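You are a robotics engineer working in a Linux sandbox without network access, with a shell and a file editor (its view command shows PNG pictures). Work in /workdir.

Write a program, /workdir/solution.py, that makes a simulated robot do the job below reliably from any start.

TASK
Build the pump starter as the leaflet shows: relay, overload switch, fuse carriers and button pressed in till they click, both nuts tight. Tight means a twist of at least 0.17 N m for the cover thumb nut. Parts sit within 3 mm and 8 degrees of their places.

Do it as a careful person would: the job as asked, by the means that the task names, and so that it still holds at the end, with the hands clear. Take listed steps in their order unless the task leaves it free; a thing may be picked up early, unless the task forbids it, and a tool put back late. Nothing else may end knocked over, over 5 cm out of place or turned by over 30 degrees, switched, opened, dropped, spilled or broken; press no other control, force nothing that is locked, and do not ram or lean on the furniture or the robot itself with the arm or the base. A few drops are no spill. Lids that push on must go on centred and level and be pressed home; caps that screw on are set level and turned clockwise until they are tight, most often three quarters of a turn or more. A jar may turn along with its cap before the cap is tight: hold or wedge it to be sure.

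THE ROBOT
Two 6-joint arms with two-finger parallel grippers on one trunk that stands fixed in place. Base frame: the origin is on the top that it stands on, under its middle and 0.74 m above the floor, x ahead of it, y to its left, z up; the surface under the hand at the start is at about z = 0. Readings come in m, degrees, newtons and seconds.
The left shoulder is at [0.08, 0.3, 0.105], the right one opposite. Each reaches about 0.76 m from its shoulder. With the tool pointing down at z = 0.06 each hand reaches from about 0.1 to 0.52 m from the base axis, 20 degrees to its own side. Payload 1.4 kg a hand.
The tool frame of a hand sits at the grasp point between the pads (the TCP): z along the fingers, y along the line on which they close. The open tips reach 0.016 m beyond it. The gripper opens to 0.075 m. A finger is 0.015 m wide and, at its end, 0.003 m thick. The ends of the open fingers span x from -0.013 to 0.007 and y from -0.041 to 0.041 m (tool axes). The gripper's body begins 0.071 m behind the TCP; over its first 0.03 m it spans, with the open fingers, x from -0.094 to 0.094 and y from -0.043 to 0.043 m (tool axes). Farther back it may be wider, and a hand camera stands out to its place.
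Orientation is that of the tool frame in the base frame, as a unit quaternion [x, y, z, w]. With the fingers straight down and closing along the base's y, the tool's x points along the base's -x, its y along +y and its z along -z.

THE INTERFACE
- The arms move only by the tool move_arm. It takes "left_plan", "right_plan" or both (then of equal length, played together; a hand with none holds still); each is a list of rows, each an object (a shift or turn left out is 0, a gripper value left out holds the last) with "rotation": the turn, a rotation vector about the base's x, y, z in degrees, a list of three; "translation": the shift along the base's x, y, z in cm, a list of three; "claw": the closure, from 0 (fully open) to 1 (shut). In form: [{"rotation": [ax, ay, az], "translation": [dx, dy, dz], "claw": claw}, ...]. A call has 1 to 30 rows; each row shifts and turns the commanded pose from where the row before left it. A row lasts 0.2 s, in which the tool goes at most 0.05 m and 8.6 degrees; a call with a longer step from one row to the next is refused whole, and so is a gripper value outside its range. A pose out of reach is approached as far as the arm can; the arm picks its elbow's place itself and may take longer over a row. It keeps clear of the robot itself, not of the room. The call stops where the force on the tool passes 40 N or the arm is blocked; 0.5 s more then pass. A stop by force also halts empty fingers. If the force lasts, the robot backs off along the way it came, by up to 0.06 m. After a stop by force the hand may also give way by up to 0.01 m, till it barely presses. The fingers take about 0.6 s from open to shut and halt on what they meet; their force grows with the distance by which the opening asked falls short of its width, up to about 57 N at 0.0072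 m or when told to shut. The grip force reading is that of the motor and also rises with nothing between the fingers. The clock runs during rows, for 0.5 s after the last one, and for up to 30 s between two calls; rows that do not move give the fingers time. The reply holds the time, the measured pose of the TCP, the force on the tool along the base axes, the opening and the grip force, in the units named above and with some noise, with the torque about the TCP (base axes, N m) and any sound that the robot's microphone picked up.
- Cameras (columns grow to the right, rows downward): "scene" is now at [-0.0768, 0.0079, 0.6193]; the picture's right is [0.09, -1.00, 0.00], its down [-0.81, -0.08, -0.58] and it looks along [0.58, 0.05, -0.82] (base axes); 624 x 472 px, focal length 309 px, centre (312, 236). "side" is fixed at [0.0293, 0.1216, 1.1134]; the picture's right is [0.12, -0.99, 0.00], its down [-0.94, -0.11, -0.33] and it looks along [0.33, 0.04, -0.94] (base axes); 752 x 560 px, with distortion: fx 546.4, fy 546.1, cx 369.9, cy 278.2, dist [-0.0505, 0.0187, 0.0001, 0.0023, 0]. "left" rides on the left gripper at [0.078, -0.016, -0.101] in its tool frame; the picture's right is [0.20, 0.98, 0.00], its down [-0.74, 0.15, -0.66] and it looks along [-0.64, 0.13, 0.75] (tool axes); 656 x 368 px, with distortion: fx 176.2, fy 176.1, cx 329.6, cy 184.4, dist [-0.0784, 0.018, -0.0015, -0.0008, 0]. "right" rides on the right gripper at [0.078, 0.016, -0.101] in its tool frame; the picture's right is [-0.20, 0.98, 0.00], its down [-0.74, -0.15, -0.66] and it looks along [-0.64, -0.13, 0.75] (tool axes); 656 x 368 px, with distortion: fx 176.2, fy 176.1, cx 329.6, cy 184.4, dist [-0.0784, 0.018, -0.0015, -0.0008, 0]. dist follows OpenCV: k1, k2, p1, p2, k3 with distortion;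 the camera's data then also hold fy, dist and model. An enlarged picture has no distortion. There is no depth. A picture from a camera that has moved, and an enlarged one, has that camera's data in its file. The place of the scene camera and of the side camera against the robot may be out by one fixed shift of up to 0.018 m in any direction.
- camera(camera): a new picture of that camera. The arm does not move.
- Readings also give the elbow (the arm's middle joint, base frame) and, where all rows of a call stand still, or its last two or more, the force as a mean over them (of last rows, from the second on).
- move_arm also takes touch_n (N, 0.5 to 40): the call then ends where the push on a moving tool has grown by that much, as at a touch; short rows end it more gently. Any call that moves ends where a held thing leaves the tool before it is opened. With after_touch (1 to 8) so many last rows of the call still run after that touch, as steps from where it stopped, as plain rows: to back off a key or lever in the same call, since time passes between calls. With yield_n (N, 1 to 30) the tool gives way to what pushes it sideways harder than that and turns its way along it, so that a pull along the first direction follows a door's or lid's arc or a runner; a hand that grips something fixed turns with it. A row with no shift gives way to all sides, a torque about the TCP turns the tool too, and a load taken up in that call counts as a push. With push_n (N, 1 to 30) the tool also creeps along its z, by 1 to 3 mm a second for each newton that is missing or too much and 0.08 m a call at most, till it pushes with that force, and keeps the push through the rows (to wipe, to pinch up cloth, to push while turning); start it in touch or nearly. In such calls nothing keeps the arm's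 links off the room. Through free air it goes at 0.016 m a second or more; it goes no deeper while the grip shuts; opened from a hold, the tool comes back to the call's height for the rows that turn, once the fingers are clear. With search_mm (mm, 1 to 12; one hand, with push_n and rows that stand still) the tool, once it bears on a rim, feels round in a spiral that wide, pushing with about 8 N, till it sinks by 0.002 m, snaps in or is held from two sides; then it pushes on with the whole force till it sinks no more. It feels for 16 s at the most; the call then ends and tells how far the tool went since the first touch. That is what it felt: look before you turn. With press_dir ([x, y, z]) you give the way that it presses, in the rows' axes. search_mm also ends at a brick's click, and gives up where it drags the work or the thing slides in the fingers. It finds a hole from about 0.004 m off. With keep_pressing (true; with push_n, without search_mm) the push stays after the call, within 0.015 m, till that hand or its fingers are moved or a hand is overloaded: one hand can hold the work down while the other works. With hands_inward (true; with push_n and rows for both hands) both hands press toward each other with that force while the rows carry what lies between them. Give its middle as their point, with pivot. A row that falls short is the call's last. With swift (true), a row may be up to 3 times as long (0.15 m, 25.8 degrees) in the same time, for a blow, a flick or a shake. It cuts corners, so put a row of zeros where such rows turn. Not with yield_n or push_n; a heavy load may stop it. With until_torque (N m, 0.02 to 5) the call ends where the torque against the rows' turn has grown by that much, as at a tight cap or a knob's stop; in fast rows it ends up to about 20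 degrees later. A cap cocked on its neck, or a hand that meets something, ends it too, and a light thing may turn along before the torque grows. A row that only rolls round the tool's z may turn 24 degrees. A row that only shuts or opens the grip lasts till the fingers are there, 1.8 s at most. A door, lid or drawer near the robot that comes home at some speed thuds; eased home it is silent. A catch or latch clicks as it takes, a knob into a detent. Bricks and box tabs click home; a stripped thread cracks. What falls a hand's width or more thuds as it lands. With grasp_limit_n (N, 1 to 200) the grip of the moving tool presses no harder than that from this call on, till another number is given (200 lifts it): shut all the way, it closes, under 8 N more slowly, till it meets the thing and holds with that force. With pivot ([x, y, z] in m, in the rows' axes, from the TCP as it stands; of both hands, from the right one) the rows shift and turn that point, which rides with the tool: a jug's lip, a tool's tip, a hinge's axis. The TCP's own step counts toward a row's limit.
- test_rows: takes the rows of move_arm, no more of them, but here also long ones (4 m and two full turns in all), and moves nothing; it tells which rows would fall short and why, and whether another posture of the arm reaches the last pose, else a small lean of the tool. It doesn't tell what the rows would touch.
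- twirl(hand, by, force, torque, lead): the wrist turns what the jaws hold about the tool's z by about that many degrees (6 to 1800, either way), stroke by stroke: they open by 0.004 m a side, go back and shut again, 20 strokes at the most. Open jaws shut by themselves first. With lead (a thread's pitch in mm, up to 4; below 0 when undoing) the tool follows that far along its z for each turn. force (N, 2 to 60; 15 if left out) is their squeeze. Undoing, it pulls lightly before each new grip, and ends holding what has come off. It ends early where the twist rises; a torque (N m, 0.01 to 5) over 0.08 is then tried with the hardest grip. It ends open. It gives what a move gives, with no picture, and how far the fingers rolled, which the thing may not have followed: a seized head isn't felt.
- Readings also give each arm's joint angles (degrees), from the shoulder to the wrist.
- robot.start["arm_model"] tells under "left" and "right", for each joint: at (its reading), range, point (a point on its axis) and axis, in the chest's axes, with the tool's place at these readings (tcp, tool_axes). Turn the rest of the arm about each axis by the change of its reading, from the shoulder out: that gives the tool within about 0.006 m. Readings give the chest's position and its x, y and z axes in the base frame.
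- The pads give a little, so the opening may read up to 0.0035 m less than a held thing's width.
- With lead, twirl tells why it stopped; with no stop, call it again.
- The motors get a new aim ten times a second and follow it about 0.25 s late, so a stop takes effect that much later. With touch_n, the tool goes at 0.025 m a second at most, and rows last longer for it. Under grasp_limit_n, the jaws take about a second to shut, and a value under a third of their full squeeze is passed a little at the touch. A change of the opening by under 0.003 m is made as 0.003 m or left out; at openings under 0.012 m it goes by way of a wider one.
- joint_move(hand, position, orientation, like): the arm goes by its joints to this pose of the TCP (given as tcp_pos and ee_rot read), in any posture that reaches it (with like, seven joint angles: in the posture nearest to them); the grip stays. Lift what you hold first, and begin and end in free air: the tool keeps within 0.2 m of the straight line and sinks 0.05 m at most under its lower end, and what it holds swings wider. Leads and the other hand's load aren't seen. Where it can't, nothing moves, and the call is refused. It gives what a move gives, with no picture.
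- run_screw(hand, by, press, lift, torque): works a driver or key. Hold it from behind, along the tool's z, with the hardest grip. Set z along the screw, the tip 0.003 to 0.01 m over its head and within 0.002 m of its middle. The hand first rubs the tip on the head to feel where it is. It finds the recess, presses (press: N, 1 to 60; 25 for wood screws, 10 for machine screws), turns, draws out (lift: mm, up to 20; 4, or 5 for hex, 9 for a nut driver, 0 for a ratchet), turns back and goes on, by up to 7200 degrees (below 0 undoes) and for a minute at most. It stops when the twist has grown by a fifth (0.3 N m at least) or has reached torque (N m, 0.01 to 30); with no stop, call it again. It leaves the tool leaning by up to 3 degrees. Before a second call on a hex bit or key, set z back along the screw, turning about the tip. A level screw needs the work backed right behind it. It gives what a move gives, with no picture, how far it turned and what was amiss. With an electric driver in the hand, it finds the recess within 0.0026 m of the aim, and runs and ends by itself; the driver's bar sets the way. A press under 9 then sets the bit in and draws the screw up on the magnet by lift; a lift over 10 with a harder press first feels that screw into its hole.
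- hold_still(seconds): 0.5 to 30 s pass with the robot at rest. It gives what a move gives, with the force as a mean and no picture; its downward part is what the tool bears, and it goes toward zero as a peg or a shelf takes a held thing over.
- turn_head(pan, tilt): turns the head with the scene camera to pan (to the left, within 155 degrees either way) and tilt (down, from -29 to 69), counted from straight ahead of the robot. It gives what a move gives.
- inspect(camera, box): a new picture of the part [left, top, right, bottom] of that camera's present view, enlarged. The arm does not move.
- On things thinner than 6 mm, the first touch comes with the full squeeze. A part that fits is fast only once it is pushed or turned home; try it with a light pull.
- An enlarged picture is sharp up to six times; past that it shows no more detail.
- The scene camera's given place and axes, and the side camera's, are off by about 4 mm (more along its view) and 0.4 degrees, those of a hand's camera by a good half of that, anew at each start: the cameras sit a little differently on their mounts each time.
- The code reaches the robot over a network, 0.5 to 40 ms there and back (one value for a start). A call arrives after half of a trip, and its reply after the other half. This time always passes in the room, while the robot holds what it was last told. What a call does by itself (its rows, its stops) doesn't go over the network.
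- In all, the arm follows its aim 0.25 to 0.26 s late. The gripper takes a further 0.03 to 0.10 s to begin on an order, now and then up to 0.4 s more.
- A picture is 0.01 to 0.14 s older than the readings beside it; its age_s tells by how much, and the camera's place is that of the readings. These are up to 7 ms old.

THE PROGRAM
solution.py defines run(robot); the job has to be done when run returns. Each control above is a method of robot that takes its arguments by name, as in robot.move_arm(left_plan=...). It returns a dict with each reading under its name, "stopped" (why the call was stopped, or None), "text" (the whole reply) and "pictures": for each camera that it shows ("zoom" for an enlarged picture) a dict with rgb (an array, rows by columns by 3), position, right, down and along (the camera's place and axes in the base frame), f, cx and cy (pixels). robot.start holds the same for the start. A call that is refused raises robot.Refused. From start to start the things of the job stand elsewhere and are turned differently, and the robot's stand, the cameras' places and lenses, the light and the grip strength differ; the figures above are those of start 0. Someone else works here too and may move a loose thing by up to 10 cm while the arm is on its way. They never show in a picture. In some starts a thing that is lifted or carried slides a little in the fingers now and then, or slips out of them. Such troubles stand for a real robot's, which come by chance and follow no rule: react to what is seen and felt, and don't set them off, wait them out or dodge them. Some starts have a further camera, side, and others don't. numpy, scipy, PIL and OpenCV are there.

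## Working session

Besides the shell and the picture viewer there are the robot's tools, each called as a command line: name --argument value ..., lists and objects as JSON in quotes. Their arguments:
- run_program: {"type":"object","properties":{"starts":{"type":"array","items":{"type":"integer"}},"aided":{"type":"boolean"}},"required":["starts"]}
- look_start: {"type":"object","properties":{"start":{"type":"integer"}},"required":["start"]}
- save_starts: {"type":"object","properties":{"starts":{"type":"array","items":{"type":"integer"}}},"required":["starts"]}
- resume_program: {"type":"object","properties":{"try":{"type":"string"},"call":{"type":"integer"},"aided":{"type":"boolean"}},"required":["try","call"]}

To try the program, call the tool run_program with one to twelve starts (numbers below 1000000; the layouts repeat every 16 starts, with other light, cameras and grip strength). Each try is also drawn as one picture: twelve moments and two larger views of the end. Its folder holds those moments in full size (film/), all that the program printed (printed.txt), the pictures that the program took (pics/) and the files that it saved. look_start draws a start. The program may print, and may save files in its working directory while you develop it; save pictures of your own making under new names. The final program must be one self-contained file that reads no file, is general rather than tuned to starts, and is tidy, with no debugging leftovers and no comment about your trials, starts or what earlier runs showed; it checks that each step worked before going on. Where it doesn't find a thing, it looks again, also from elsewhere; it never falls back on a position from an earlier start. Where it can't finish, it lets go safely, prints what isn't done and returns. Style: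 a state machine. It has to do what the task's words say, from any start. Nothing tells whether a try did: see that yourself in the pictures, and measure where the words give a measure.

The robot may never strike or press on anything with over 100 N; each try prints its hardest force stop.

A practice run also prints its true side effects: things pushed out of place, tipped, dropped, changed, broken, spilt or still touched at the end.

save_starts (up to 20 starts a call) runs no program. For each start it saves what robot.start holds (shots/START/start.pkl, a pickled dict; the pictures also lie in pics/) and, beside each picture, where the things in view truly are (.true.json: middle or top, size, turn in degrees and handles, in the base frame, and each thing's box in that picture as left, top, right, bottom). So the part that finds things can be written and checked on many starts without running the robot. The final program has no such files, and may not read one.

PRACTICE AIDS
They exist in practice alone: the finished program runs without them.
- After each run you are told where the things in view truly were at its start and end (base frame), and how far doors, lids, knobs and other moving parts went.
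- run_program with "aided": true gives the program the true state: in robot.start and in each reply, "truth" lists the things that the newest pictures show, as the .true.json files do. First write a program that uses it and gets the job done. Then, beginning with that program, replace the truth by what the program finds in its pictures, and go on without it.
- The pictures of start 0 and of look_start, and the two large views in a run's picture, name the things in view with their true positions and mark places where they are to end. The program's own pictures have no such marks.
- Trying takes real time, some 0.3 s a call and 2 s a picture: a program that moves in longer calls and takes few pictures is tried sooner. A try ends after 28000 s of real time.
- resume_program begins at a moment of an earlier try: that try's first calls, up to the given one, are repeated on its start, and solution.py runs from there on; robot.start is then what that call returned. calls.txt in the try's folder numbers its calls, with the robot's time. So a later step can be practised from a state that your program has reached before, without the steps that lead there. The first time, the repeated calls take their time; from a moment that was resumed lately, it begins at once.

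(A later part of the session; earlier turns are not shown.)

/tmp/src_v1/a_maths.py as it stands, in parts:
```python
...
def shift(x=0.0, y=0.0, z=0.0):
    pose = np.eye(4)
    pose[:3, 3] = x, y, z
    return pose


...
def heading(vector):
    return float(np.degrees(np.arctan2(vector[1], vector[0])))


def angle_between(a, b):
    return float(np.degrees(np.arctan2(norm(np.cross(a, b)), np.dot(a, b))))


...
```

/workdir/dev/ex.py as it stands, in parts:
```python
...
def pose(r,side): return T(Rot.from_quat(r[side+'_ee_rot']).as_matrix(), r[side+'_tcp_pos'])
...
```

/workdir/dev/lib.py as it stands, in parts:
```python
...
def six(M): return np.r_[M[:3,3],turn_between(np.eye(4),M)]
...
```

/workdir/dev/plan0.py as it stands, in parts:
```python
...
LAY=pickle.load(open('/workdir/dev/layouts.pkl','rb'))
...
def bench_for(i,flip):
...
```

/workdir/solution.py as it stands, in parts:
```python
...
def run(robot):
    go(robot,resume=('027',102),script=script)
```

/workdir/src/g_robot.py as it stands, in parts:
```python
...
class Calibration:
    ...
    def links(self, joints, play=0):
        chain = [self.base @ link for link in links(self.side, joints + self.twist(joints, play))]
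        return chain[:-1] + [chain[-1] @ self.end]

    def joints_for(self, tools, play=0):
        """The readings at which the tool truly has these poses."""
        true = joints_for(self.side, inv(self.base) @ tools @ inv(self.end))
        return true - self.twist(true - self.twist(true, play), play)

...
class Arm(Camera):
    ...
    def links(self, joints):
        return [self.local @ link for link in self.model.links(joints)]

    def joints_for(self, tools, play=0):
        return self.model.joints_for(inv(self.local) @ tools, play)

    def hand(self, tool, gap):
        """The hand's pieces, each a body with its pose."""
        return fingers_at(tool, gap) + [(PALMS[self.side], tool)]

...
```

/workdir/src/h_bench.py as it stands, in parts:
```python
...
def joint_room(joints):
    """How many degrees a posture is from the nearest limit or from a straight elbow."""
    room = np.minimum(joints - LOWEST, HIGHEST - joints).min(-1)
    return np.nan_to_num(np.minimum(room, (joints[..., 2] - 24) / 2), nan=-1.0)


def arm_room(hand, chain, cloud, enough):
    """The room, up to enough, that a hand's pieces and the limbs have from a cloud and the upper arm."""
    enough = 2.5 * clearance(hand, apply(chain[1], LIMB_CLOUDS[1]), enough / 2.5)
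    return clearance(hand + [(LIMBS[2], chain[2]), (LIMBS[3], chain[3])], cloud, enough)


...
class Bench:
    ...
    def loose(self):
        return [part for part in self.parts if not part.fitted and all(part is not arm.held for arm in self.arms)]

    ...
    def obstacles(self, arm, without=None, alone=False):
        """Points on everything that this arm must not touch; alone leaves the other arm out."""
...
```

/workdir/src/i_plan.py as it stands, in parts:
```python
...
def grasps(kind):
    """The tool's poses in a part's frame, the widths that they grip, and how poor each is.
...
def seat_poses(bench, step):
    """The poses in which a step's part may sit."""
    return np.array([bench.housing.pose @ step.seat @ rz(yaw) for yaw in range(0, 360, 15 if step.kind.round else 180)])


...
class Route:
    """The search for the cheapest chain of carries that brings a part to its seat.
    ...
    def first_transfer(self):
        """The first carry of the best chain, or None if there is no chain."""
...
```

```bash
cd /workdir/dev; kill -- -$(cat /tmp/bash_jobs.1000/d857adfacd38/pid); export OMP_NUM_THREADS=1 OPENBLAS_NUM_THREADS=1; cat > t.py <<'E'
from plan0 import *
for i in range(16): print(i,LAY[i]['H'][:2,3].round(),round(heading(LAY[i]['H'][:3,0])),end='; ')
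print()
b=bench_for(2,0)
for st in STEPS[:4]:
    p=[p for p in b.loose() if p.kind is st.kind][0]; p.pose=b.housing.pose@st.seat; p.fitted=True
st=STEPS[4]; part=[p for p in b.loose() if p.kind is FUSE][0]
G,W,P=grasps(FUSE)
for arm in b.arms:
    cloud=b.obstacles(arm,part,alone=True)
    for k,seat in enumerate(seat_poses(b,st)[:1]):
        for g,w,p in zip(G,W,P):
            if angle_between(g[:3,2],-Z)>35: continue
            t=seat@g; q=arm.joints_for(t); jr=min(joint_room(q),joint_room(arm.joints_for(shift(z=36)@t))+1)
            if jr>-5 and np.isfinite(q).all() and jr>0:
                print(arm.side,'w',w,'x',(inv(b.housing.pose)@t)[:3,0].round(1),'jr %.0f'%jr,q.round(),'room %.1f'%arm_room(arm.hand(t,w+5),arm.links(q),cloud,10))
E
python t.py
```

```text
0 [316.  89.] -135; 1 [312. 134.] -90; 2 [ 380. -111.] -90; 3 [ 373. -110.] -90; 4 [324. -50.] -90; 5 [382. 185.] -90; 6 [259. 200.] -90; 7 [ 376. -117.] -90; 8 [ 369. -112.] -90; 9 [372.  -0.] -90; 10 [ 359. -107.] -90; 11 [ 384. -214.] -90; 12 [ 373. -207.] -90; 13 [ 365. -120.] -90; 14 [322.  46.] -90; 15 [ 367. -116.] -90; 
left w 36.0 x [-0.8  0.  -0.5] jr 13 [ 53.  46.  58.  48.  72. -32.] room 0.6
left w 14.000000000000007 x [0.  0.9 0.4] jr 4 [  68.   52.   53.   64.  112. -114.] room 1.7
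right w 36.0 x [-1.  0. -0.] jr 10 [ 18.  11. 109.  59.  90. 108.] room -2.1
right w 36.0 x [-1.   0.  -0.2] jr 3 [ 25.  15. 103.  66. 101. 115.] room -1.7
right w 36.0 x [-1.   0.   0.2] jr 16 [ 12.   9. 114.  53.  78. 102.] room -3.5
right w 36.0 x [-0.9  0.   0.4] jr 22 [  6.  10. 118.  48.  66.  96.] room -3.4
right w 14.000000000000002 x [-0. -1. -0.] jr 20 [23. 22. 95. 62. 90. 23.] room -5.4
right w 14.000000000000002 x [-0.  -1.  -0.2] jr 33 [ 25.  12. 108.  48.  95.  24.] room -4.0
right w 14.000000000000002 x [-0.  -1.   0.2] jr 6 [21. 33. 81. 75. 86. 20.] room -6.2
right w 14.000000000000002 x [-0.  -0.9 -0.4] jr 46 [ 28.   3. 120.  35. 101.  26.] room -3.6
right w 14.000000000000002 x [-0.  -0.8 -0.5] jr 47 [ 30.  -3. 128.  26. 106.  26.] room 2.3
right w 36.0 x [ 1. -0. -0.] jr 20 [ 32.  18. 100.  61.  90. -58.] room 3.4
right w 36.0 x [ 1.  -0.  -0.2] jr 26 [ 26.  13. 106.  55.  79. -63.] room 0.4
right w 36.0 x [ 1.  -0.   0.2] jr 14 [ 36.  25.  93.  68. 100. -53.] room 3.1
right w 36.0 x [ 0.9 -0.  -0.4] jr 30 [ 20.   9. 111.  51.  67. -68.] room -2.8
right w 36.0 x [ 0.9 -0.   0.4] jr 6 [ 40.  33.  86.  76. 108. -47.] room -13.9
right w 36.0 x [ 0.8 -0.  -0.5] jr 33 [ 16.   8. 114.  48.  59. -72.] room -2.4
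```

```bash
cd /workdir/dev; export OMP_NUM_THREADS=1 OPENBLAS_NUM_THREADS=1; cat > t.py <<'E'
from plan0 import *
import cProfile,pstats
b=bench_for(2,0)
for st in STEPS[:3]:
    p=[p for p in b.loose() if p.kind is st.kind][0]; p.pose=b.housing.pose@st.seat; p.fitted=True
fs=[p for p in b.loose() if p.kind is FUSE]
print([six(p.pose) for p in fs]); print(b.arms[0].joints)
def go():
  for k in (0,1):
    keep=fs[k].pose; fs[k].pose=b.housing.pose@STEPS[3].seat; fs[k].fitted=True
    R=Route(b,STEPS[4],fs[1-k]); t=time.time(); T=R.first_transfer(); print(k,T and T.cost,len(R.checked),R.pick.shape,time.time()-t, 'picks',[(R.holds[h][0].side,int(angle_between(R.holds[h][1][:3,2],-R.places[0][2,:3])),round(R.pick[0,h],1),(0,h) in R.checked) for h in np.flatnonzero(np.isfinite(R.pick[0]))][:40])
    fs[k].pose=keep; fs[k].fitted=False
cProfile.run('go()','/tmp/prof'); pstats.Stats('/tmp/prof').sort_stats('tottime').print_stats(8)
E
python t.py 2>&1 | cut -c1-900
```

```text
[array([463.  , -78.  ,   7.  ,  58.11,  75.73, -58.11]), array([519.  ,  11.  ,   7.  , -83.03,  59.22,  83.03])]
[-135.15   10.15   79.85   86.15   90.15   -0.15]
0 25.04261653631764 96 (1587, 432) 3.4498324394226074 picks [('left', 48, np.float64(2.5), True), ('left', 44, np.float64(2.2), True), ('left', 24, np.float64(7.4), False), ('left', 32, np.float64(3.1), False), ('left', 48, np.float64(2.5), False), ('left', 44, np.float64(2.2), False), ('left', 32, np.float64(4.1), False), ('right', 48, np.float64(2.5), False), ('right', 44, np.float64(2.2), False), ('right', 24, np.float64(6.8), False), ('right', 32, np.float64(3.0), False)]
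1 None 121 (1587, 432) 3.005202054977417 picks []
Fri Dec 25 02:16:37 2026    /tmp/prof

         225679 function calls in 6.469 seconds

   Ordered by: internal time
   List reduced from 186 to 8 due to restriction <8>

   ncalls  tottime  percall  cumtime  percall filename:lineno(function)
      699    1.867    0.003    1.871    0.003 /workdir/src/e_kinematics.py:61(gravity_torques)
     6219    0.834    0.000    0.887    0.000 /workdir/src/e_kinematics.py:17(hinge)
      916    0.756    0.001    1.469    0.002 /workdir/src/e_kinematics.py:30(links)
       60    0.639    0.011    0.909    0.015 /workdir/src/i_plan.py:143(cheapest)
     9228    0.579    0.000    0.579    0.000 {method 'reduce' of 'numpy.ufunc' objects}
      241    0.368    0.002    0.595    0.002 /workdir/src/e_kinematics.py:40(joints_for)
      434    0.245    0.001    0.289    0.001 /workdir/src/b_solids.py:78(clearance)
       24    0.240    0.010    0.464    0.019 /workdir/src/b_solids.py:91(altitude)
```

```bash
cd /workdir; ls; wc -l src/*.py; cat dev/harness.py; cat dev/t.py; cat show.sh
```

```text
dev
mont.py
pics
runs
shots
show.sh
solution.py
src
start0
   110 src/a_maths.py
   129 src/b_solids.py
   165 src/c_models.py
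   228 src/d_vision.py
   111 src/e_kinematics.py
   174 src/f_search.py
   270 src/g_robot.py
   367 src/h_bench.py
   205 src/i_plan.py
   396 src/j_job.py
  2155 total
"""dev harness: logs calls, draws fits, pickles the job at every state for resume_program"""
import lib, io, re, traceback
from lib import *
class Spy:
    def __init__(s,robot,n=0):
        s._r=robot; s.start=robot.start; s.Refused=robot.Refused; s.n=n; s.t0=time.time(); s.job=None; s.verbose=True; s.last=None
    def __getattr__(s,name):
        f=getattr(s._r,name)
        def call(**k):
            s.n+=1; r=f(**k); s.last=r
            if name in('camera','inspect'): return r
            side='left' if 'left_plan' in k or k.get('hand')=='left' else 'right'; rows=k.get(side+'_plan',[])
            tot=np.sum([x.get('translation',[0,0,0]) for x in rows],0)*10 if rows else ''
            opts={a:b for a,b in k.items() if 'plan' not in a and a!='press_dir'}
            snd=[l for l in r['text'].splitlines() if not re.match(r'(time|left|right|chest|head pan|stops so far|stopped in)',l)]
            print(' #%d %s%s n%d'%(s.n,'' if name=='move_arm' else name+' ',side[0],len(rows)),np.round(tot,1) if rows else '',[x['claw'] for x in rows if 'claw' in x][-1:] or '',opts or '','-> t%.0f'%r['time'],np.array(r[side+'_tcp_pos'])*1000,'F',r.get(side+'_mean force') or r[side+'_force'],'T',r[side+'_wrist_torque'],'g%.1f/%.0f'%(r[side+'_finger_gap']*1000,r[side+'_finger_force']),(r['stopped'] or '')[:110],' '.join(snd))
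            return r
        return call
def named():
    d={}
    for k,v in vars(lib).items():
        if isinstance(v,(Kind,Body)): d[k]=v
    d.update({'STEP%d'%i:s for i,s in enumerate(STEPS)}); return d
def dump(obj,path):
    ids={id(v):k for k,v in named().items()}
    class P(pickle.Pickler):
        def persistent_id(s,o): return 'robot' if isinstance(o,Spy) else ids.get(id(o))
    P(open(path,'wb')).dump(obj)
def undump(path,robot=None):
    d=named(); d['robot']=robot
    class U(pickle.Unpickler):
        def persistent_load(s,k): return d[k]
    return U(open(path,'rb')).load()
def slim(view):
    v=View.__new__(View); v.__dict__.update(view.__dict__); v.tones=v.colours=None; v.blurred={}; return v
def fat(v):
    v.colours=cv2.GaussianBlur(v.rgb.astype(np.float32),(0,0),0.8); v.tones=tone(v.colours); return v
def watch(spy,keep=True):
    os.makedirs('fits',exist_ok=True); cnt=[0]
    def note(name,view,kind,start,pose,merit,others,extra=''):
        cnt[0]+=1; tag='fits/%04d_%d_%s'%(spy.n,cnt[0]%10,name)
        print('      fit',tag[5:],'%.2f'%merit,six(inv(start)@pose),extra)
        cv2.imwrite(tag+'.jpg',draw(view,[(kind.body if kind is HOUSING else kind.outline,pose)],others))
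        if keep: dump(dict(view=slim(view),kind=kind,start=start,pose=pose,merit=merit,others=[(b,p) for b,p in others if any(b is x for x in FINGERS.values())],
                      things=[(t.kind,t.pose) for t in spy.job.bench.standing() if t.known],arms=[(a.side,a.tool,a.gap,a.held and a.held.kind,a.grip) for a in spy.job.bench.arms]),tag+'.pkl')
    r0=lib.refit
    def refit(view,part,pose,twists,others,*a,**k):
        kind=part.kind; m,p=r0(view,part,pose,twists,others,*a,**k); note(kind.name[:5].strip(),view,kind,pose,p,m,others); return m,p
    lib.refit=refit
    h0=Bench.landmark_in
    def landmark_in(b,view,*a,**k):
        f=h0(b,view,*a,**k); L=b.landmark; note('hous' if L is b.housing else 'lid',view,L.kind,L.pose,f.pose,f.score,view.among(b.scene(L)),f.count); return f
    Bench.landmark_in=landmark_in
def go(robot,resume=None,state=None,until=None,patch=None,keep=True,script=None):
    spy=Spy(robot); os.makedirs('st',exist_ok=True)
    try:
        if resume:
            run,call=resume; f=sorted(glob.glob('/workdir/runs/%s*/st/%04d_*.pkl'%(run,call)))[-1]
            job,name=undump(f,spy); spy.n=call; name=state or name
            for a in job.bench.arms: a.__dict__.setdefault('drag',np.zeros(6)); a.__dict__.setdefault('grip_merit',0.0); a.__dict__.setdefault('clicked',False)
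            for k_ in ('states','tries'): job.__dict__.setdefault(k_,0)
            for t in job.bench.parts: t.__dict__.setdefault('belief',0.0)
        else: job=Job(spy); name='survey'
        spy.job=job; watch(spy,keep); k=[0]
        if patch: patch(job)
        for sname in STATES:
            def wrap(fn,sname):
                def w(self):
                    k[0]+=1
                    print('[%d] %.0fs %s'%(spy.n,time.time()-spy.t0,sname.upper()),self.todo and self.step.kind.name,
                          '%s cost %.0f final %s tilt %.0f'%(self.arm.side,self.transfer.cost,self.transfer.final,angle_between(self.transfer.grasp[:3,2],-Z)) if sname in('approach','present','set_down') else six(inv(self.transfer.target)@self.arm.tool@self.arm.grip) if sname in('aim','retry','press','thread','release') else six(inv(self.transfer.target)@self.part.pose)[:3] if sname=='tighten' else '',flush=True)
                    dump((self,sname),'st/%04d_%03d.pkl'%(spy.n,k[0]))
                    if until and until(self,sname): return None
                    return fn(self)
                return w
            setattr(Job,sname,wrap(getattr(Job,sname),sname))
        script(job,spy) if script else job.run(getattr(job,name))
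    except Exception: print(traceback.format_exc())
    print('END %.0fs calls %d'%(time.time()-spy.t0,spy.n)); print(' '*2500)
import glob
STATES=[n for n in 'survey calibrate choose look_round approach grip set_down present aim hook insert retry withdraw press thread tighten release check recover finish give_up tap take_out review'.split() if hasattr(Job,n)]
from plan0 import *
import cProfile,pstats
b=bench_for(2,0)
for st in STEPS[:3]:
    p=[p for p in b.loose() if p.kind is st.kind][0]; p.pose=b.housing.pose@st.seat; p.fitted=True
fs=[p for p in b.loose() if p.kind is FUSE]
print([six(p.pose) for p in fs]); print(b.arms[0].joints)
def go():
  for k in (0,1):
    keep=fs[k].pose; fs[k].pose=b.housing.pose@STEPS[3].seat; fs[k].fitted=True
    R=Route(b,STEPS[4],fs[1-k]); t=time.time(); T=R.first_transfer(); print(k,T and T.cost,len(R.checked),R.pick.shape,time.time()-t, 'picks',[(R.holds[h][0].side,int(angle_between(R.holds[h][1][:3,2],-R.places[0][2,:3])),round(R.pick[0,h],1),(0,h) in R.checked) for h in np.flatnonzero(np.isfinite(R.pick[0]))][:40])
    fs[k].pose=keep; fs[k].fitted=False
cProfile.run('go()','/tmp/prof'); pstats.Stats('/tmp/prof').sort_stats('tottime').print_stats(8)
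#!/bin/bash
# show.sh RUN [grep -v pattern]
cat /workdir/runs/$1*/printed.txt | sed 's/  */ /g; s/\[0 0 0\]//; s/grasp_limit_n/gl/; s/\([0-9]\.[0-9][0-9]\)[0-9]*/\1/g; s/[,'"'"']//g' | cut -c1-${W:-260}
```

```bash
cd /workdir; cat src/j_job.py
```

```text
# --------------------------------------------------------------------------------------------
# The job
# --------------------------------------------------------------------------------------------

ASIDE = ((0, 0), (0, 0), (1.5, 0), (-1.5, 0), (0, 1.4), (0, -1.4), (0, 0), (2.7, 0), (-2.7, 0), (0, 2.5), (0, -2.5))
HEAD_AIMS = ((0, 0), (35, 0), (-35, 0), (0, -18), (0, 12))
MOST_STATES, MOST_SETBACKS, MOST_STROKES = 150, 10, 70
NUT_PITCH, NUT_START, NUT_TORQUE = 1.0, 6.0, 0.3


class Job:
    """The state machine. Each state is a method that gives the next state, or None at the end."""

    def __init__(self, robot):
        self.robot = robot
        self.bench = Bench(robot, [step.kind for step in STEPS])
        self.todo = list(STEPS)
        self.part = self.transfer = self.arm = None
        self.begin_step()

    def begin_step(self):
        self.shunned = []
        self.states = self.setbacks = self.tries = 0

    @property
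    def step(self):
        return self.todo[0]

    def run(self, state):
        while state:
            self.states += 1
            if self.states > MOST_STATES or self.setbacks > MOST_SETBACKS:
                state = self.give_up
            try:
                state = state()
            except (Setback, self.robot.Refused, ValueError) as trouble:
                print(f"Setback: {trouble}")
                self.setbacks += 1
                state = self.recover if state != self.give_up else None

    # Getting ready

    def survey(self):
        """Gets the arms out of the way and finds the housing and the parts."""
        bench = self.bench
        for arm in bench.arms:
            bench.swing_back(arm)
        for aim in HEAD_AIMS:
            bench.head.face(*aim)
            if bench.find_housing():
                bench.find_surroundings()
                bench.search(bench.head)
                return self.calibrate
        raise Setback("the housing is not in sight")

    def calibrate(self):
        for arm in self.bench.arms:
            if not arm.model.ready and not self.bench.calibrate(arm):
                raise Setback(f"the {arm.side} hand's camera doesn't find the housing")
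        return self.choose

    # Fetching a part

    def candidates(self):
        return [part for part in self.bench.loose() if part.kind is self.step.kind and part.known]

    def choose(self):
        """Decides on the next carry."""
        if not self.todo:
            return self.finish
        bench, step = self.bench, self.step
        carrier = next((arm for arm in bench.arms if arm.held), None)
        parts = [carrier.held] if carrier else self.candidates()
        if not parts:
            return self.look_round
        for arm in bench.arms:
            if arm is not carrier:
                arm.forget_local()
        options = [(Route(bench, step, part, carrier, self.shunned).first_transfer(), part) for part in parts]
        options = [option for option in options if option[0]]
        if not options:
            for part in parts:
                part.known = carrier is not None
            raise Setback(f"there is no way to bring the {step.kind.name} to its place")
        self.transfer, self.part = min(options, key=lambda option: option[0].cost)
        self.arm = self.transfer.arm
        if not carrier:
            return self.approach
        return self.present if self.transfer.final else self.set_down

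    def look_round(self):
        """Looks for a missing part with the head, and then with the hands' cameras."""
        bench = self.bench
        for arm in bench.arms:
            bench.park(arm)
        for aim in HEAD_AIMS:
            bench.head.face(*aim)
            bench.search(bench.head)
            if self.candidates():
                return self.choose
        for arm in bench.arms:
            for joints in bench.viewpoints(arm, 5):
                bench.travel(arm, joints, berth=45)
                bench.search(arm)
                if self.candidates():
                    return self.choose
        raise Setback(f"no {self.step.kind.name} is in sight")

    def approach(self):
        """Goes over the part and measures it from there."""
        bench, arm, part, transfer = self.bench, self.arm, self.part, self.transfer
        arm.open(transfer.width + PICK_SPREAD)
        expected = part.pose
        bench.hover(arm, expected @ transfer.grasp, HOVER)
        bench.search(arm)
        if part.known and not bench.sight_part(arm, part):
            self.shun(part.pose)
            part.known = False
            bench.search(arm)
            return self.choose
        tool = part.pose @ transfer.grasp
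        joints = arm.joints_for(tool)
        if (not part.known or norm(part.pose[:3, 3] - expected[:3, 3]) > 15 or joint_room(joints) < 2
                or norm(turn_between(expected, part.pose)) > 25
                or arm_room(arm.hand(tool, arm.gap), arm.links(joints), bench.obstacles(arm, part), 2.0) < 1):
            return self.choose
        return self.grip

    def shun(self, pose):
        """Makes the present hold at this pose of the part less welcome from now on."""
        self.shunned.append((self.arm, pose @ self.transfer.grasp))

    def take_hold(self):
        """Shuts the fingers on the part and makes sure by their gap that they have it."""
        arm, part = self.arm, self.part
        arm.squeeze(part.kind.squeeze)
        if not -5 < arm.gap - self.transfer.width < 2:
            self.shun(part.pose)
            raise Setback(f"the fingers missed the {part.kind.name}")
        arm.held, arm.grip, arm.grip_merit = part, squared(part.kind, inv(arm.tool) @ part.pose), 0.0

    def grip(self):
        """Takes the part up and measures how it sits in the fingers."""
        bench, arm, part = self.bench, self.arm, self.part
        tool = part.pose @ self.transfer.grasp
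        arm.move(shift(z=PICK_LIFT - 8) @ tool)
        arm.move(tool, 10, within=1.5)
        self.take_hold()
        arm.move(shift(z=PICK_LIFT) @ arm.tool, 10)
        if bench.sight_load(arm):
            return self.choose
        print(f"The {part.kind.name} can't be made out in the fingers, and is put back.")
        self.shun(part.pose)
        return self.leave(tool)

    def set_down(self):
        """Leaves the part on the mat, to take it up again another way."""
        bench, arm, target = self.bench, self.arm, self.transfer.target
        arm.forget_local()
        bench.hover(arm, leaning(target @ inv(arm.grip), target) @ target @ inv(arm.grip), HOVER)
        bench.search(arm)
        if self.has_shifted() or bench.is_taken(target, self.part):
            return self.choose
        return self.leave(leaning(target @ inv(arm.grip), target) @ target @ inv(arm.grip))

    def leave(self, tool):
        """Lowers the tool to a pose in which its load stands on the mat, and lets go of that."""
        bench, arm, part = self.bench, self.arm, self.part
        arm.move(shift(z=4) @ tool, 15)
        arm.settle()
        arm.open(arm.gap + PICK_SPREAD)
        arm.held = None
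        part.place(settled(part.kind, arm.tool @ arm.grip))
        arm.move(shift(z=PICK_LIFT) @ arm.tool, 15)
        if not bench.sight_part(arm, part):
            part.known = False
            bench.search(arm)
        return self.choose

    def has_shifted(self):
        """Measures the load anew; tells whether it sits otherwise than this carry was planned for."""
        self.bench.sight_load(self.arm)
        change = self.transfer.grasp @ self.arm.grip
        return norm(change[:3, 3]) > 3 or norm(turn_between(np.eye(4), change)) > 6

    # Putting a part in

    def tool_for(self, pose, height=0.0):
        """The tool's pose that has the held part so high above a pose."""
        return shift(z=height) @ pose @ inv(self.arm.grip)

    def height(self):
        """How far the held part is above its seat."""
        return (self.arm.tool @ self.arm.grip)[2, 3] - self.transfer.target[2, 3]

    def present(self):
        """Brings the part to just above its seat."""
        bench, arm, step, target = self.bench, self.arm, self.step, self.transfer.target
        arm.forget_local()
        bench.hover(arm, self.tool_for(target), (step.lift + 25, step.lift + 12, step.lift))
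        bench.sight_landmark(arm, learn=True)
        if self.has_shifted():
            return self.choose
        arm.move(self.tool_for(target, step.lift), within=1.5)
        arm.move(self.tool_for(target, step.entry + (9 if step.kind is GROMMET else 5)), 8)
        return self.aim

    def aim(self):
        """Measures the seat and the load from close by. Each new try aims a little to another side."""
        arm = self.arm
        self.bench.sight_landmark(arm)
        if self.has_shifted():
            return self.withdraw
        along, across = ASIDE[self.tries % len(ASIDE)]
        closing = arm.tool[:3, 1] * (1, 1, 0)
        self.goal = shift(*(along * np.cross(closing, Z) + across * closing)) @ self.transfer.target
        self.tries += 1
        arm.clicked = False
        return self.hook if self.step.kind is GROMMET else self.insert

    def line_up(self, pose):
        """Brings the held part to a pose in free air, until its foot is closely over the spot."""
        arm, (x, _, z) = self.arm, self.step.kind.half
        foot = [(0, 0, -z)] if self.step.kind.round else [(-x, 0, -z), (x, 0, -z)]
        for count in range(7):
            miss = apply(arm.tool @ arm.grip, foot) - apply(pose, foot)
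            if norm(miss[:, :2], axis=1).max() < 0.5 + 0.08 * count and np.abs(miss[:, 2]).max() < 1.6:
                break
            arm.move(blend(arm.tool, self.tool_for(pose), 0.85), 1.5)

    def insert(self):
        """Lowers the part gently, and tells by its height whether it has gone in."""
        arm, entry = self.arm, self.step.entry
        self.line_up(shift(z=entry + 2.5) @ self.goal)
        arm.move(self.tool_for(self.goal, entry - 7.5), 1.2)
        if entry - 4 < self.height() < entry - 1.2:
            aimed = shift(z=-8) @ arm.aimed
            arm.move(shift(z=-8) @ arm.tool, 1.2)
            arm.aimed = aimed
        if self.height() > entry - 4:
            return self.retry
        return self.thread if self.step.finish == "tighten" else self.press

    def hook(self):
        """Starts a grommet by one corner, which slides to the notch's side before it is set upright."""
        arm, entry, side = self.arm, self.step.entry, (-1) ** self.tries
        corner = shift(*CORE * (side, 1, 1))

        def leaning_by(angle, onward, depth):
            return self.goal @ shift(side * onward, 0, entry - depth) @ corner @ ry(side * angle) @ inv(corner)

        self.line_up(leaning_by(14, -2.8, -6.5))
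        arm.move(self.tool_for(leaning_by(14, -2.8, 2.8)), 1.2)
        if (arm.tool - arm.aimed)[2, 3] > 2.5:
            return self.retry
        way = (14, 4.5, 2.8), (7, 4.5, 3.5), (0, 4, 6), (0, 0, 11)
        arm.follow(arm.line(*(self.tool_for(leaning_by(*place)) for place in way)), 1.2)
        return self.press if self.height() < entry - 5 else self.retry

    def retry(self):
        """Lifts the part off its seat for another try."""
        step = self.step
        self.arm.ease_off(step.entry + (9 if step.kind is GROMMET else 5) - self.height())
        if self.tries % len(ASIDE) == 0:
            self.shun(self.transfer.target)
            raise Setback(f"the {step.kind.name} doesn't go into its seat")
        return self.aim

    def withdraw(self):
        self.arm.move(shift(z=self.step.lift - self.height()) @ self.arm.tool, 8)
        return self.choose

    def press(self):
        """Pushes the part home, harder each time, until it clicks or is down."""
        arm, clicks = self.arm, self.step.finish == "click"
        for force in (16, 24, 31) if clicks else (8, 15):
            if not arm.clicked:
                arm.press(force)
            if arm.clicked if clicks else self.height() < 2:
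                return self.release
        if clicks and self.height() < 2:
            before = self.height()
            arm.move(shift(z=10) @ arm.tool, 2)
            fast = self.height() < before + 2
            arm.ease_off(0)
            if fast:
                return self.release
        return self.retry

    def release(self):
        arm, part = self.arm, self.part
        arm.open(self.transfer.width + SEAT_SPREAD)
        arm.held, part.fitted = None, True
        part.place(self.transfer.target)
        return self.check

    def check(self):
        """Lifts the hand and looks whether the part sits; if it stands high, it is taken again."""
        bench, arm, part = self.bench, self.arm, self.part
        arm.move(shift(z=24) @ arm.tool, 10)
        part.fitted = part.kind is not COVER
        bench.sight_landmark(arm)
        part.fitted = True
        merit, pose = bench.sight_fitted(arm, part, (0.6, 0.6, 3))
        if merit > SURE and (pose[2, 3] - part.pose[2, 3] > 2.5 or angle_between(pose[:3, 2], Z) > 6):
            print(f"The {part.kind.name} isn't down in its seat, and is taken again.")
            part.place(pose)
            arm.move(pose @ self.transfer.grasp, 6, within=1.5)
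            part.fitted = False
            self.take_hold()
            return self.press
        print(f"The {part.kind.name} is in place.")
        self.todo.pop(0)
        self.begin_step()
        return self.choose

    # Screwing a nut down

    def thread(self):
        """Lets the nut drop level onto the start of the thread."""
        arm, part = self.arm, self.part
        arm.move(shift(z=NUT_START - self.height()) @ arm.tool, 2)
        self.upright = aligned(arm.tool @ arm.grip, (arm.tool @ arm.grip)[:3, 2], Z)
        self.upright[2, 3] = self.transfer.target[2, 3] + NUT_START
        arm.open(self.transfer.width + STROKE_SPREAD)
        arm.held, part.fitted = None, True
        part.place(self.upright)
        self.strokes = self.stops = 0
        return self.tighten

    def arc(self, end, sink=0.0):
        """Joint readings that turn the hand about the nut to this angle from where it set it on."""
        arm, grasp = self.arm, self.transfer.grasp
        start = turn_between(self.part.pose @ grasp, arm.tool)[2]
        angles = np.linspace(start, end, int(abs(end - start) / 8) + 2)[1:]
        return arm.line(*(self.part.pose @ shift(z=-sink) @ rz(angle) @ grasp for angle in angles))

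    def tighten(self):
        """One stroke. The nut is tight when the torque has ended three running and it is down on the cover."""
        bench, arm, part, transfer = self.bench, self.arm, self.part, self.transfer
        back, onward = stroke_range(bench, arm, part.pose @ transfer.grasp, part.pose, arm.gap, bench.obstacles(arm, part))
        arm.follow(self.arc(back))
        if self.strokes % 3 == 0 or self.stops:
            bench.sight_landmark(arm)
            merit, pose = bench.sight_fitted(arm, part, (2, 2, 2))
            if merit > SURE:
                part.place(shift(*(pose - part.pose)[:3, 3]) @ part.pose)
        height = part.pose[2, 3] - transfer.target[2, 3]
        if self.stops >= 2 and height < 2.5:
            return self.check
        if self.strokes >= MOST_STROKES or self.stops > 5:
            return self.give_up
        arm.move(part.pose @ rz(back) @ transfer.grasp, within=1.5)
        arm.squeeze(part.kind.squeeze)
        rows = arm.rows(self.arc(-onward, 4.0 if self.strokes < 2 else 0.0), 20, 4.1 if height < 1 or self.stops else 8.3)
        stopped = arm.send(rows, until_torque=NUT_TORQUE)["stopped"]
        turned = back - turn_between(part.pose @ transfer.grasp, arm.tool)[2]
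        part.place(shift(z=-NUT_PITCH * turned / 360) @ part.pose)
        self.strokes, self.stops = self.strokes + 1, self.stops + 1 if stopped else 0
        self.states -= 1
        arm.open(transfer.width + STROKE_SPREAD)
        return self.tighten

    # Setbacks, and the end

    def recover(self):
        """Takes stock after a setback: lifts the hand clear and checks what it holds."""
        bench, arm = self.bench, self.arm
        if not bench.housing.known:
            return self.survey
        if arm is None:
            return self.calibrate
        if arm.held and arm.gap < self.transfer.width - 6:
            print(f"The {arm.held.kind.name} has slipped out of the fingers.")
            arm.held.known, arm.held = False, None
        if not arm.held:
            arm.open(max(arm.gap, self.transfer.width) + SEAT_SPREAD)
        bench.rise(arm)
        if self.part.fitted and self.step.finish == "tighten" and self.part.kind is NUT:
            return self.give_up
        bench.search(arm)
        return self.choose

    def give_up(self):
        print("Not done: " + ", ".join(step.kind.name for step in self.todo) + ".")
        self.states = self.setbacks = 0
        return self.finish

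    def finish(self):
        for arm in self.bench.arms:
            self.bench.park(arm)


def run(robot):
    job = Job(robot)
    job.run(job.survey)
```

```bash
cd /workdir; cat src/i_plan.py
```

```text
# --------------------------------------------------------------------------------------------
# Planning: which hand takes a part how, and where it is set down on the way
# --------------------------------------------------------------------------------------------

PICK_SPREAD, SEAT_SPREAD, STROKE_SPREAD = 16.0, 5.0, 10.0
PICK_LIFT, TRANSFER_COST, SLANTED = 32.0, 8.0, 4.0


@functools.cache
def grasps(kind):
    """The tool's poses in a part's frame, the widths that they grip, and how poor each is.

    Slanted ones, across a corner, serve to tip a part from one side onto the next.
    """
    (half, height), found = kind.handle, []
    tumbles = len(kind.rests) > 1
    sides = [(rz(azimuth), azimuth % 180 == 0) for azimuth in range(0, 360, 15 if half[0] == half[1] else 90)]
    if kind in (RELAY, FUSE):
        sides += [(rx(90), True), (rx(-90), True)]
    for side, square in sides:
        depth, width, top = half if half[0] == half[1] else np.abs(side[:3, :3].T) @ half
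        wobble = 0.8 * side[0, 0] ** 2 if kind is COVER else max(0, width - depth) / 10
        for base in (0, 90, 180, 270) if tumbles and (square or not kind.round) else (0,):
            start = shift(z=height) @ side @ ry(base)
            extent = depth if base % 180 else top
            bite = min(kind.bite if width < 17 or kind is not FUSE else 10.5, 2 * extent - 3.5) / 2
            for tilt in (0, -12, 12, -24, 24, -32):
                hand = ry(tilt) @ DOWN @ shift(2, 0, bite - TIP)
                lowest = apply(hand, [(-5.8, 0, TIP), (5.7, 0, TIP)])[:, 2].min()
                found.append((start @ shift(z=extent - 2 * bite - lowest) @ hand, 2 * width, (tilt / 22) ** 2 + wobble))
            short = 0.8 * max(0, 10.5 - min(depth, top))
            for tilt in (37, 42, 46) if tumbles and (square or not kind.round) else ():
                found.append((start @ ry(tilt) @ shift(z=short) @ DOWN @ shift(z=-TIP), 2 * width, SLANTED))
    return tuple(map(np.array, zip(*found)))


def leaning(tools, places):
    """The turns by which parts are left leaning when set down, to keep a slanted hand off the mat."""
    slant = np.degrees(np.arcsin(tools[..., 2, 0]))
    angles = np.clip(slant - 38, 0, 8) + np.clip(slant + 47, -8, 0)
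    axes = tools[..., :3, 1] * np.radians(angles)[..., None]
    turns = np.tile(np.eye(4), (*angles.shape, 1, 1))
    turns[..., :3, :3] = Rotation.from_rotvec(-axes.reshape(-1, 3)).as_matrix().reshape(*angles.shape, 3, 3)
    turns[..., :3, 3] = places[..., :3, 3] - (turns[..., :3, :3] @ places[..., :3, 3:])[..., 0]
    turns[..., 2, 3] += np.abs(angles) * 0.13
    return turns


def shortfall(room, least, ample):
    """A cost that is nothing with ample room, grows as it gets less, and is endless below least."""
    return np.where(room >= least, 6 * (np.maximum(ample - room, 0) / (ample - least)) ** 2, np.inf)


def seat_poses(bench, step):
    """The poses in which a step's part may sit."""
    return np.array([bench.housing.pose @ step.seat @ rz(yaw) for yaw in range(0, 360, 15 if step.kind.round else 180)])


def stopovers(bench, part, pose):
    """Poses on free mat for a part that now rests as in this pose, and how cramped each is."""
    kind = part.kind
    cloud = np.vstack([STAND_CLOUD[STAND_CLOUD[:, 2] < 200]]
                      + [apply(thing.pose, thing.kind.cloud) for thing in bench.standing(part)])
    points = pixel_grid((90, -600), (540, 600), 10).reshape(-1, 2)
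    free = cKDTree(cloud[:, :2]).query(points)[0] - norm(kind.half[:2])
    reach = np.min([norm(points - shoulder(side)[:2], axis=1) for side in SIGN], 0)
    best = {}
    for point, room, radius in sorted(zip(points, free, reach), key=lambda row: row[1]):
        if room > 14 and 190 < radius < 440 and bench.is_on_mat(point, kind.radius + 35):
            best[tuple(point // 90)] = point, room
    rests = [kind.rests[0]]
    if pose[2, 2] < 0.7:
        up = np.round(pose[2, :3] / np.abs(pose[2, :3]).max() * 0.501)
        ups = [up] if abs(up[2]) < 0.5 else [X, -X] if kind.round else [X, -X, Y, -Y]
        rests += [shift(z=kind.half @ np.abs(up)) @ turn(np.cross(up, Z) * 90) for up in ups]
    places = [(shift(*point) @ rz(yaw) @ rest, shortfall(room, 0, 70) / 3 + norm(point - pose[:2, 3]) / 300)
              for point, room in best.values() for yaw in range(0, 360, 20) for rest in rests]
    return np.array([place for place, _ in places]).reshape(-1, 4, 4), np.array([cost for _, cost in places])


class Transfer:
    """One carry: the arm, the tool's pose in the part's frame, the width gripped, and where to."""

    def __init__(self, arm, grasp, width, target, final, cost):
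        self.arm, self.grasp, self.width = arm, grasp, width
        self.target, self.final, self.cost = target, final, cost


class Route:
    """The search for the cheapest chain of carries that brings a part to its seat.

    Places are the part's poses: where it is, its seats, and stopovers on the mat. A hold is an
    arm with a grasp. Reach is worked out for all pairs at once, room only for those that are used.
    """

    def __init__(self, bench, step, part, carrier=None, shunned=()):
        self.bench, self.step, self.part, self.carrier = bench, step, part, carrier
        poses, widths, costs = grasps(step.kind)
        self.holds = [(arm, *grasp) for arm in bench.arms for grasp in zip(poses, widths, costs)]
        if carrier:
            self.holds.append((carrier, inv(carrier.grip), carrier.gap, 0.0))
        self.shunned = shunned
        self.clouds = {arm: bench.obstacles(arm, part, alone=True) for arm in bench.arms}
        self.seats = len(seat_poses(bench, step))
        self.places = np.zeros((0, 4, 4))
        self.pick, self.put = np.zeros((2, 0, len(self.holds)))
        self.checked = set()

    def add(self, places, extra, lift):
        """Adds places, with the cost of taking the part up and of leaving it there by each hold."""
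        pick, put = np.full((2, len(places), len(self.holds)), np.inf)
        grips, poor = (np.array([hold[i] for hold in self.holds]) for i in (1, 3))
        for arm in self.bench.arms:
            mine = np.array([hold[0] is arm for hold in self.holds])
            rows, columns = np.nonzero(mine & (places[:, 2, :3] @ grips[:, :3, 2].T < -0.55))
            tools = places[rows] @ grips[columns]
            room = np.minimum(joint_room(arm.joints_for(tools)), joint_room(arm.joints_for(shift(z=lift) @ tools)) + 1)
            cost = shortfall(room, 4, 16) + poor[columns] / 2
            pick[rows, columns] = cost + shortfall(altitude(arm.hand(tools, 0)), 2.5, 6) / 2
            leant = leaning(tools, places[rows]) @ tools
            put[rows, columns] = cost + shortfall(altitude(arm.hand(leant, 0)), 2.5, 10) + extra[rows]
        self.places = np.concatenate([self.places, places])
        self.pick, self.put = np.vstack([self.pick, pick]), np.vstack([self.put, put])

    def check(self, place, hold):
        """Adds the cost of being cramped to a pair."""
        arm, grasp, width, poor = self.holds[hold]
        seated = 0 < place <= self.seats
        tool = self.places[place] @ grasp
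        hand = arm.hand(tool, width + (SEAT_SPREAD if seated else PICK_SPREAD))
        room = arm_room(hand, arm.links(arm.joints_for(tool)), self.clouds[arm], 10.0)
        cost = shortfall(room, 0.5, 4) + 2 * poor if seated else shortfall(room, 1.5, 10)
        if seated and angle_between(grasp[:3, 2], -Z) > 35:
            cost = np.inf
        if seated and self.step.finish == "tighten":
            cost += stroke_cost(self.bench, arm, tool, self.places[place], width, self.clouds[arm])
        cost += 6 * sum(other is arm and norm(pose - tool) < 4 and norm(turn_between(pose, tool)) < 20
                        for other, pose in self.shunned)
        self.pick[place, hold] += cost
        self.put[place, hold] += cost
        self.checked.add((place, hold))

    def cheapest(self):
        """The best chain as far as is known: its cost and a list of (from, hold, to)."""
        left = np.full(len(self.places), np.inf)
        left[1:1 + self.seats] = 0
        for _ in range(4):
            onward = (self.put + left[:, None])[1:]
            totals = self.pick + onward.min(0) + TRANSFER_COST
            left = totals.min(1)
            left[1:1 + self.seats] = 0
        chain, place = [], 0
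        while np.isfinite(left[0]) and not 0 < place <= self.seats:
            hold = totals[place].argmin()
            chain.append((place, hold, onward[:, hold].argmin() + 1))
            place = chain[-1][2]
        return left[0], chain

    def settle(self):
        for _ in range(600):
            cost, chain = self.cheapest()
            fresh = {(place, hold) for start, hold, end in chain for place in (start, end)} - self.checked
            if not fresh:
                return cost, chain
            for pair in fresh:
                self.check(*pair)
        return np.inf, []

    def first_transfer(self):
        """The first carry of the best chain, or None if there is no chain."""
        pose = self.carrier.tool @ self.carrier.grip if self.carrier else self.part.pose
        self.add(pose[None], np.zeros(1), PICK_LIFT)
        if self.carrier:
            self.pick[0] = np.r_[np.full(len(self.holds) - 1, np.inf), 0]
            self.checked.add((0, len(self.holds) - 1))
        self.add(seat_poses(self.bench, self.step), np.zeros(self.seats), self.step.lift)
        cost, chain = self.settle()
        if cost > (3.5 if self.carrier else 2.5) * TRANSFER_COST:
            self.add(*stopovers(self.bench, self.part, self.part.pose), PICK_LIFT)
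            if self.carrier:
                self.pick[1:, -1] = np.inf
            cost, chain = self.settle()
        if not chain:
            return None
        _, hold, end = chain[0]
        return Transfer(*self.holds[hold][:3], self.places[end], end <= self.seats, cost)


def stroke_range(bench, arm, tool, axis, gap, cloud):
    """How far the tool can turn about an upright axis each way: anticlockwise, clockwise."""
    about, limits = shift(*axis[:3, 3]), []
    for sign in (1, -1):
        limit = 0
        for angle in range(10, 91, 10):
            turned = about @ rz(sign * angle) @ inv(about) @ tool
            joints = arm.joints_for(turned)
            if joint_room(joints) < 5 or arm_room(arm.hand(turned, gap), arm.links(joints), cloud, 3.0) < 2:
                break
            limit = angle
        limits.append(limit)
    return limits


def stroke_cost(bench, arm, tool, axis, width, cloud):
    return shortfall(sum(stroke_range(bench, arm, tool, axis, width + STROKE_SPREAD, cloud)), 40, 140) * 2
```

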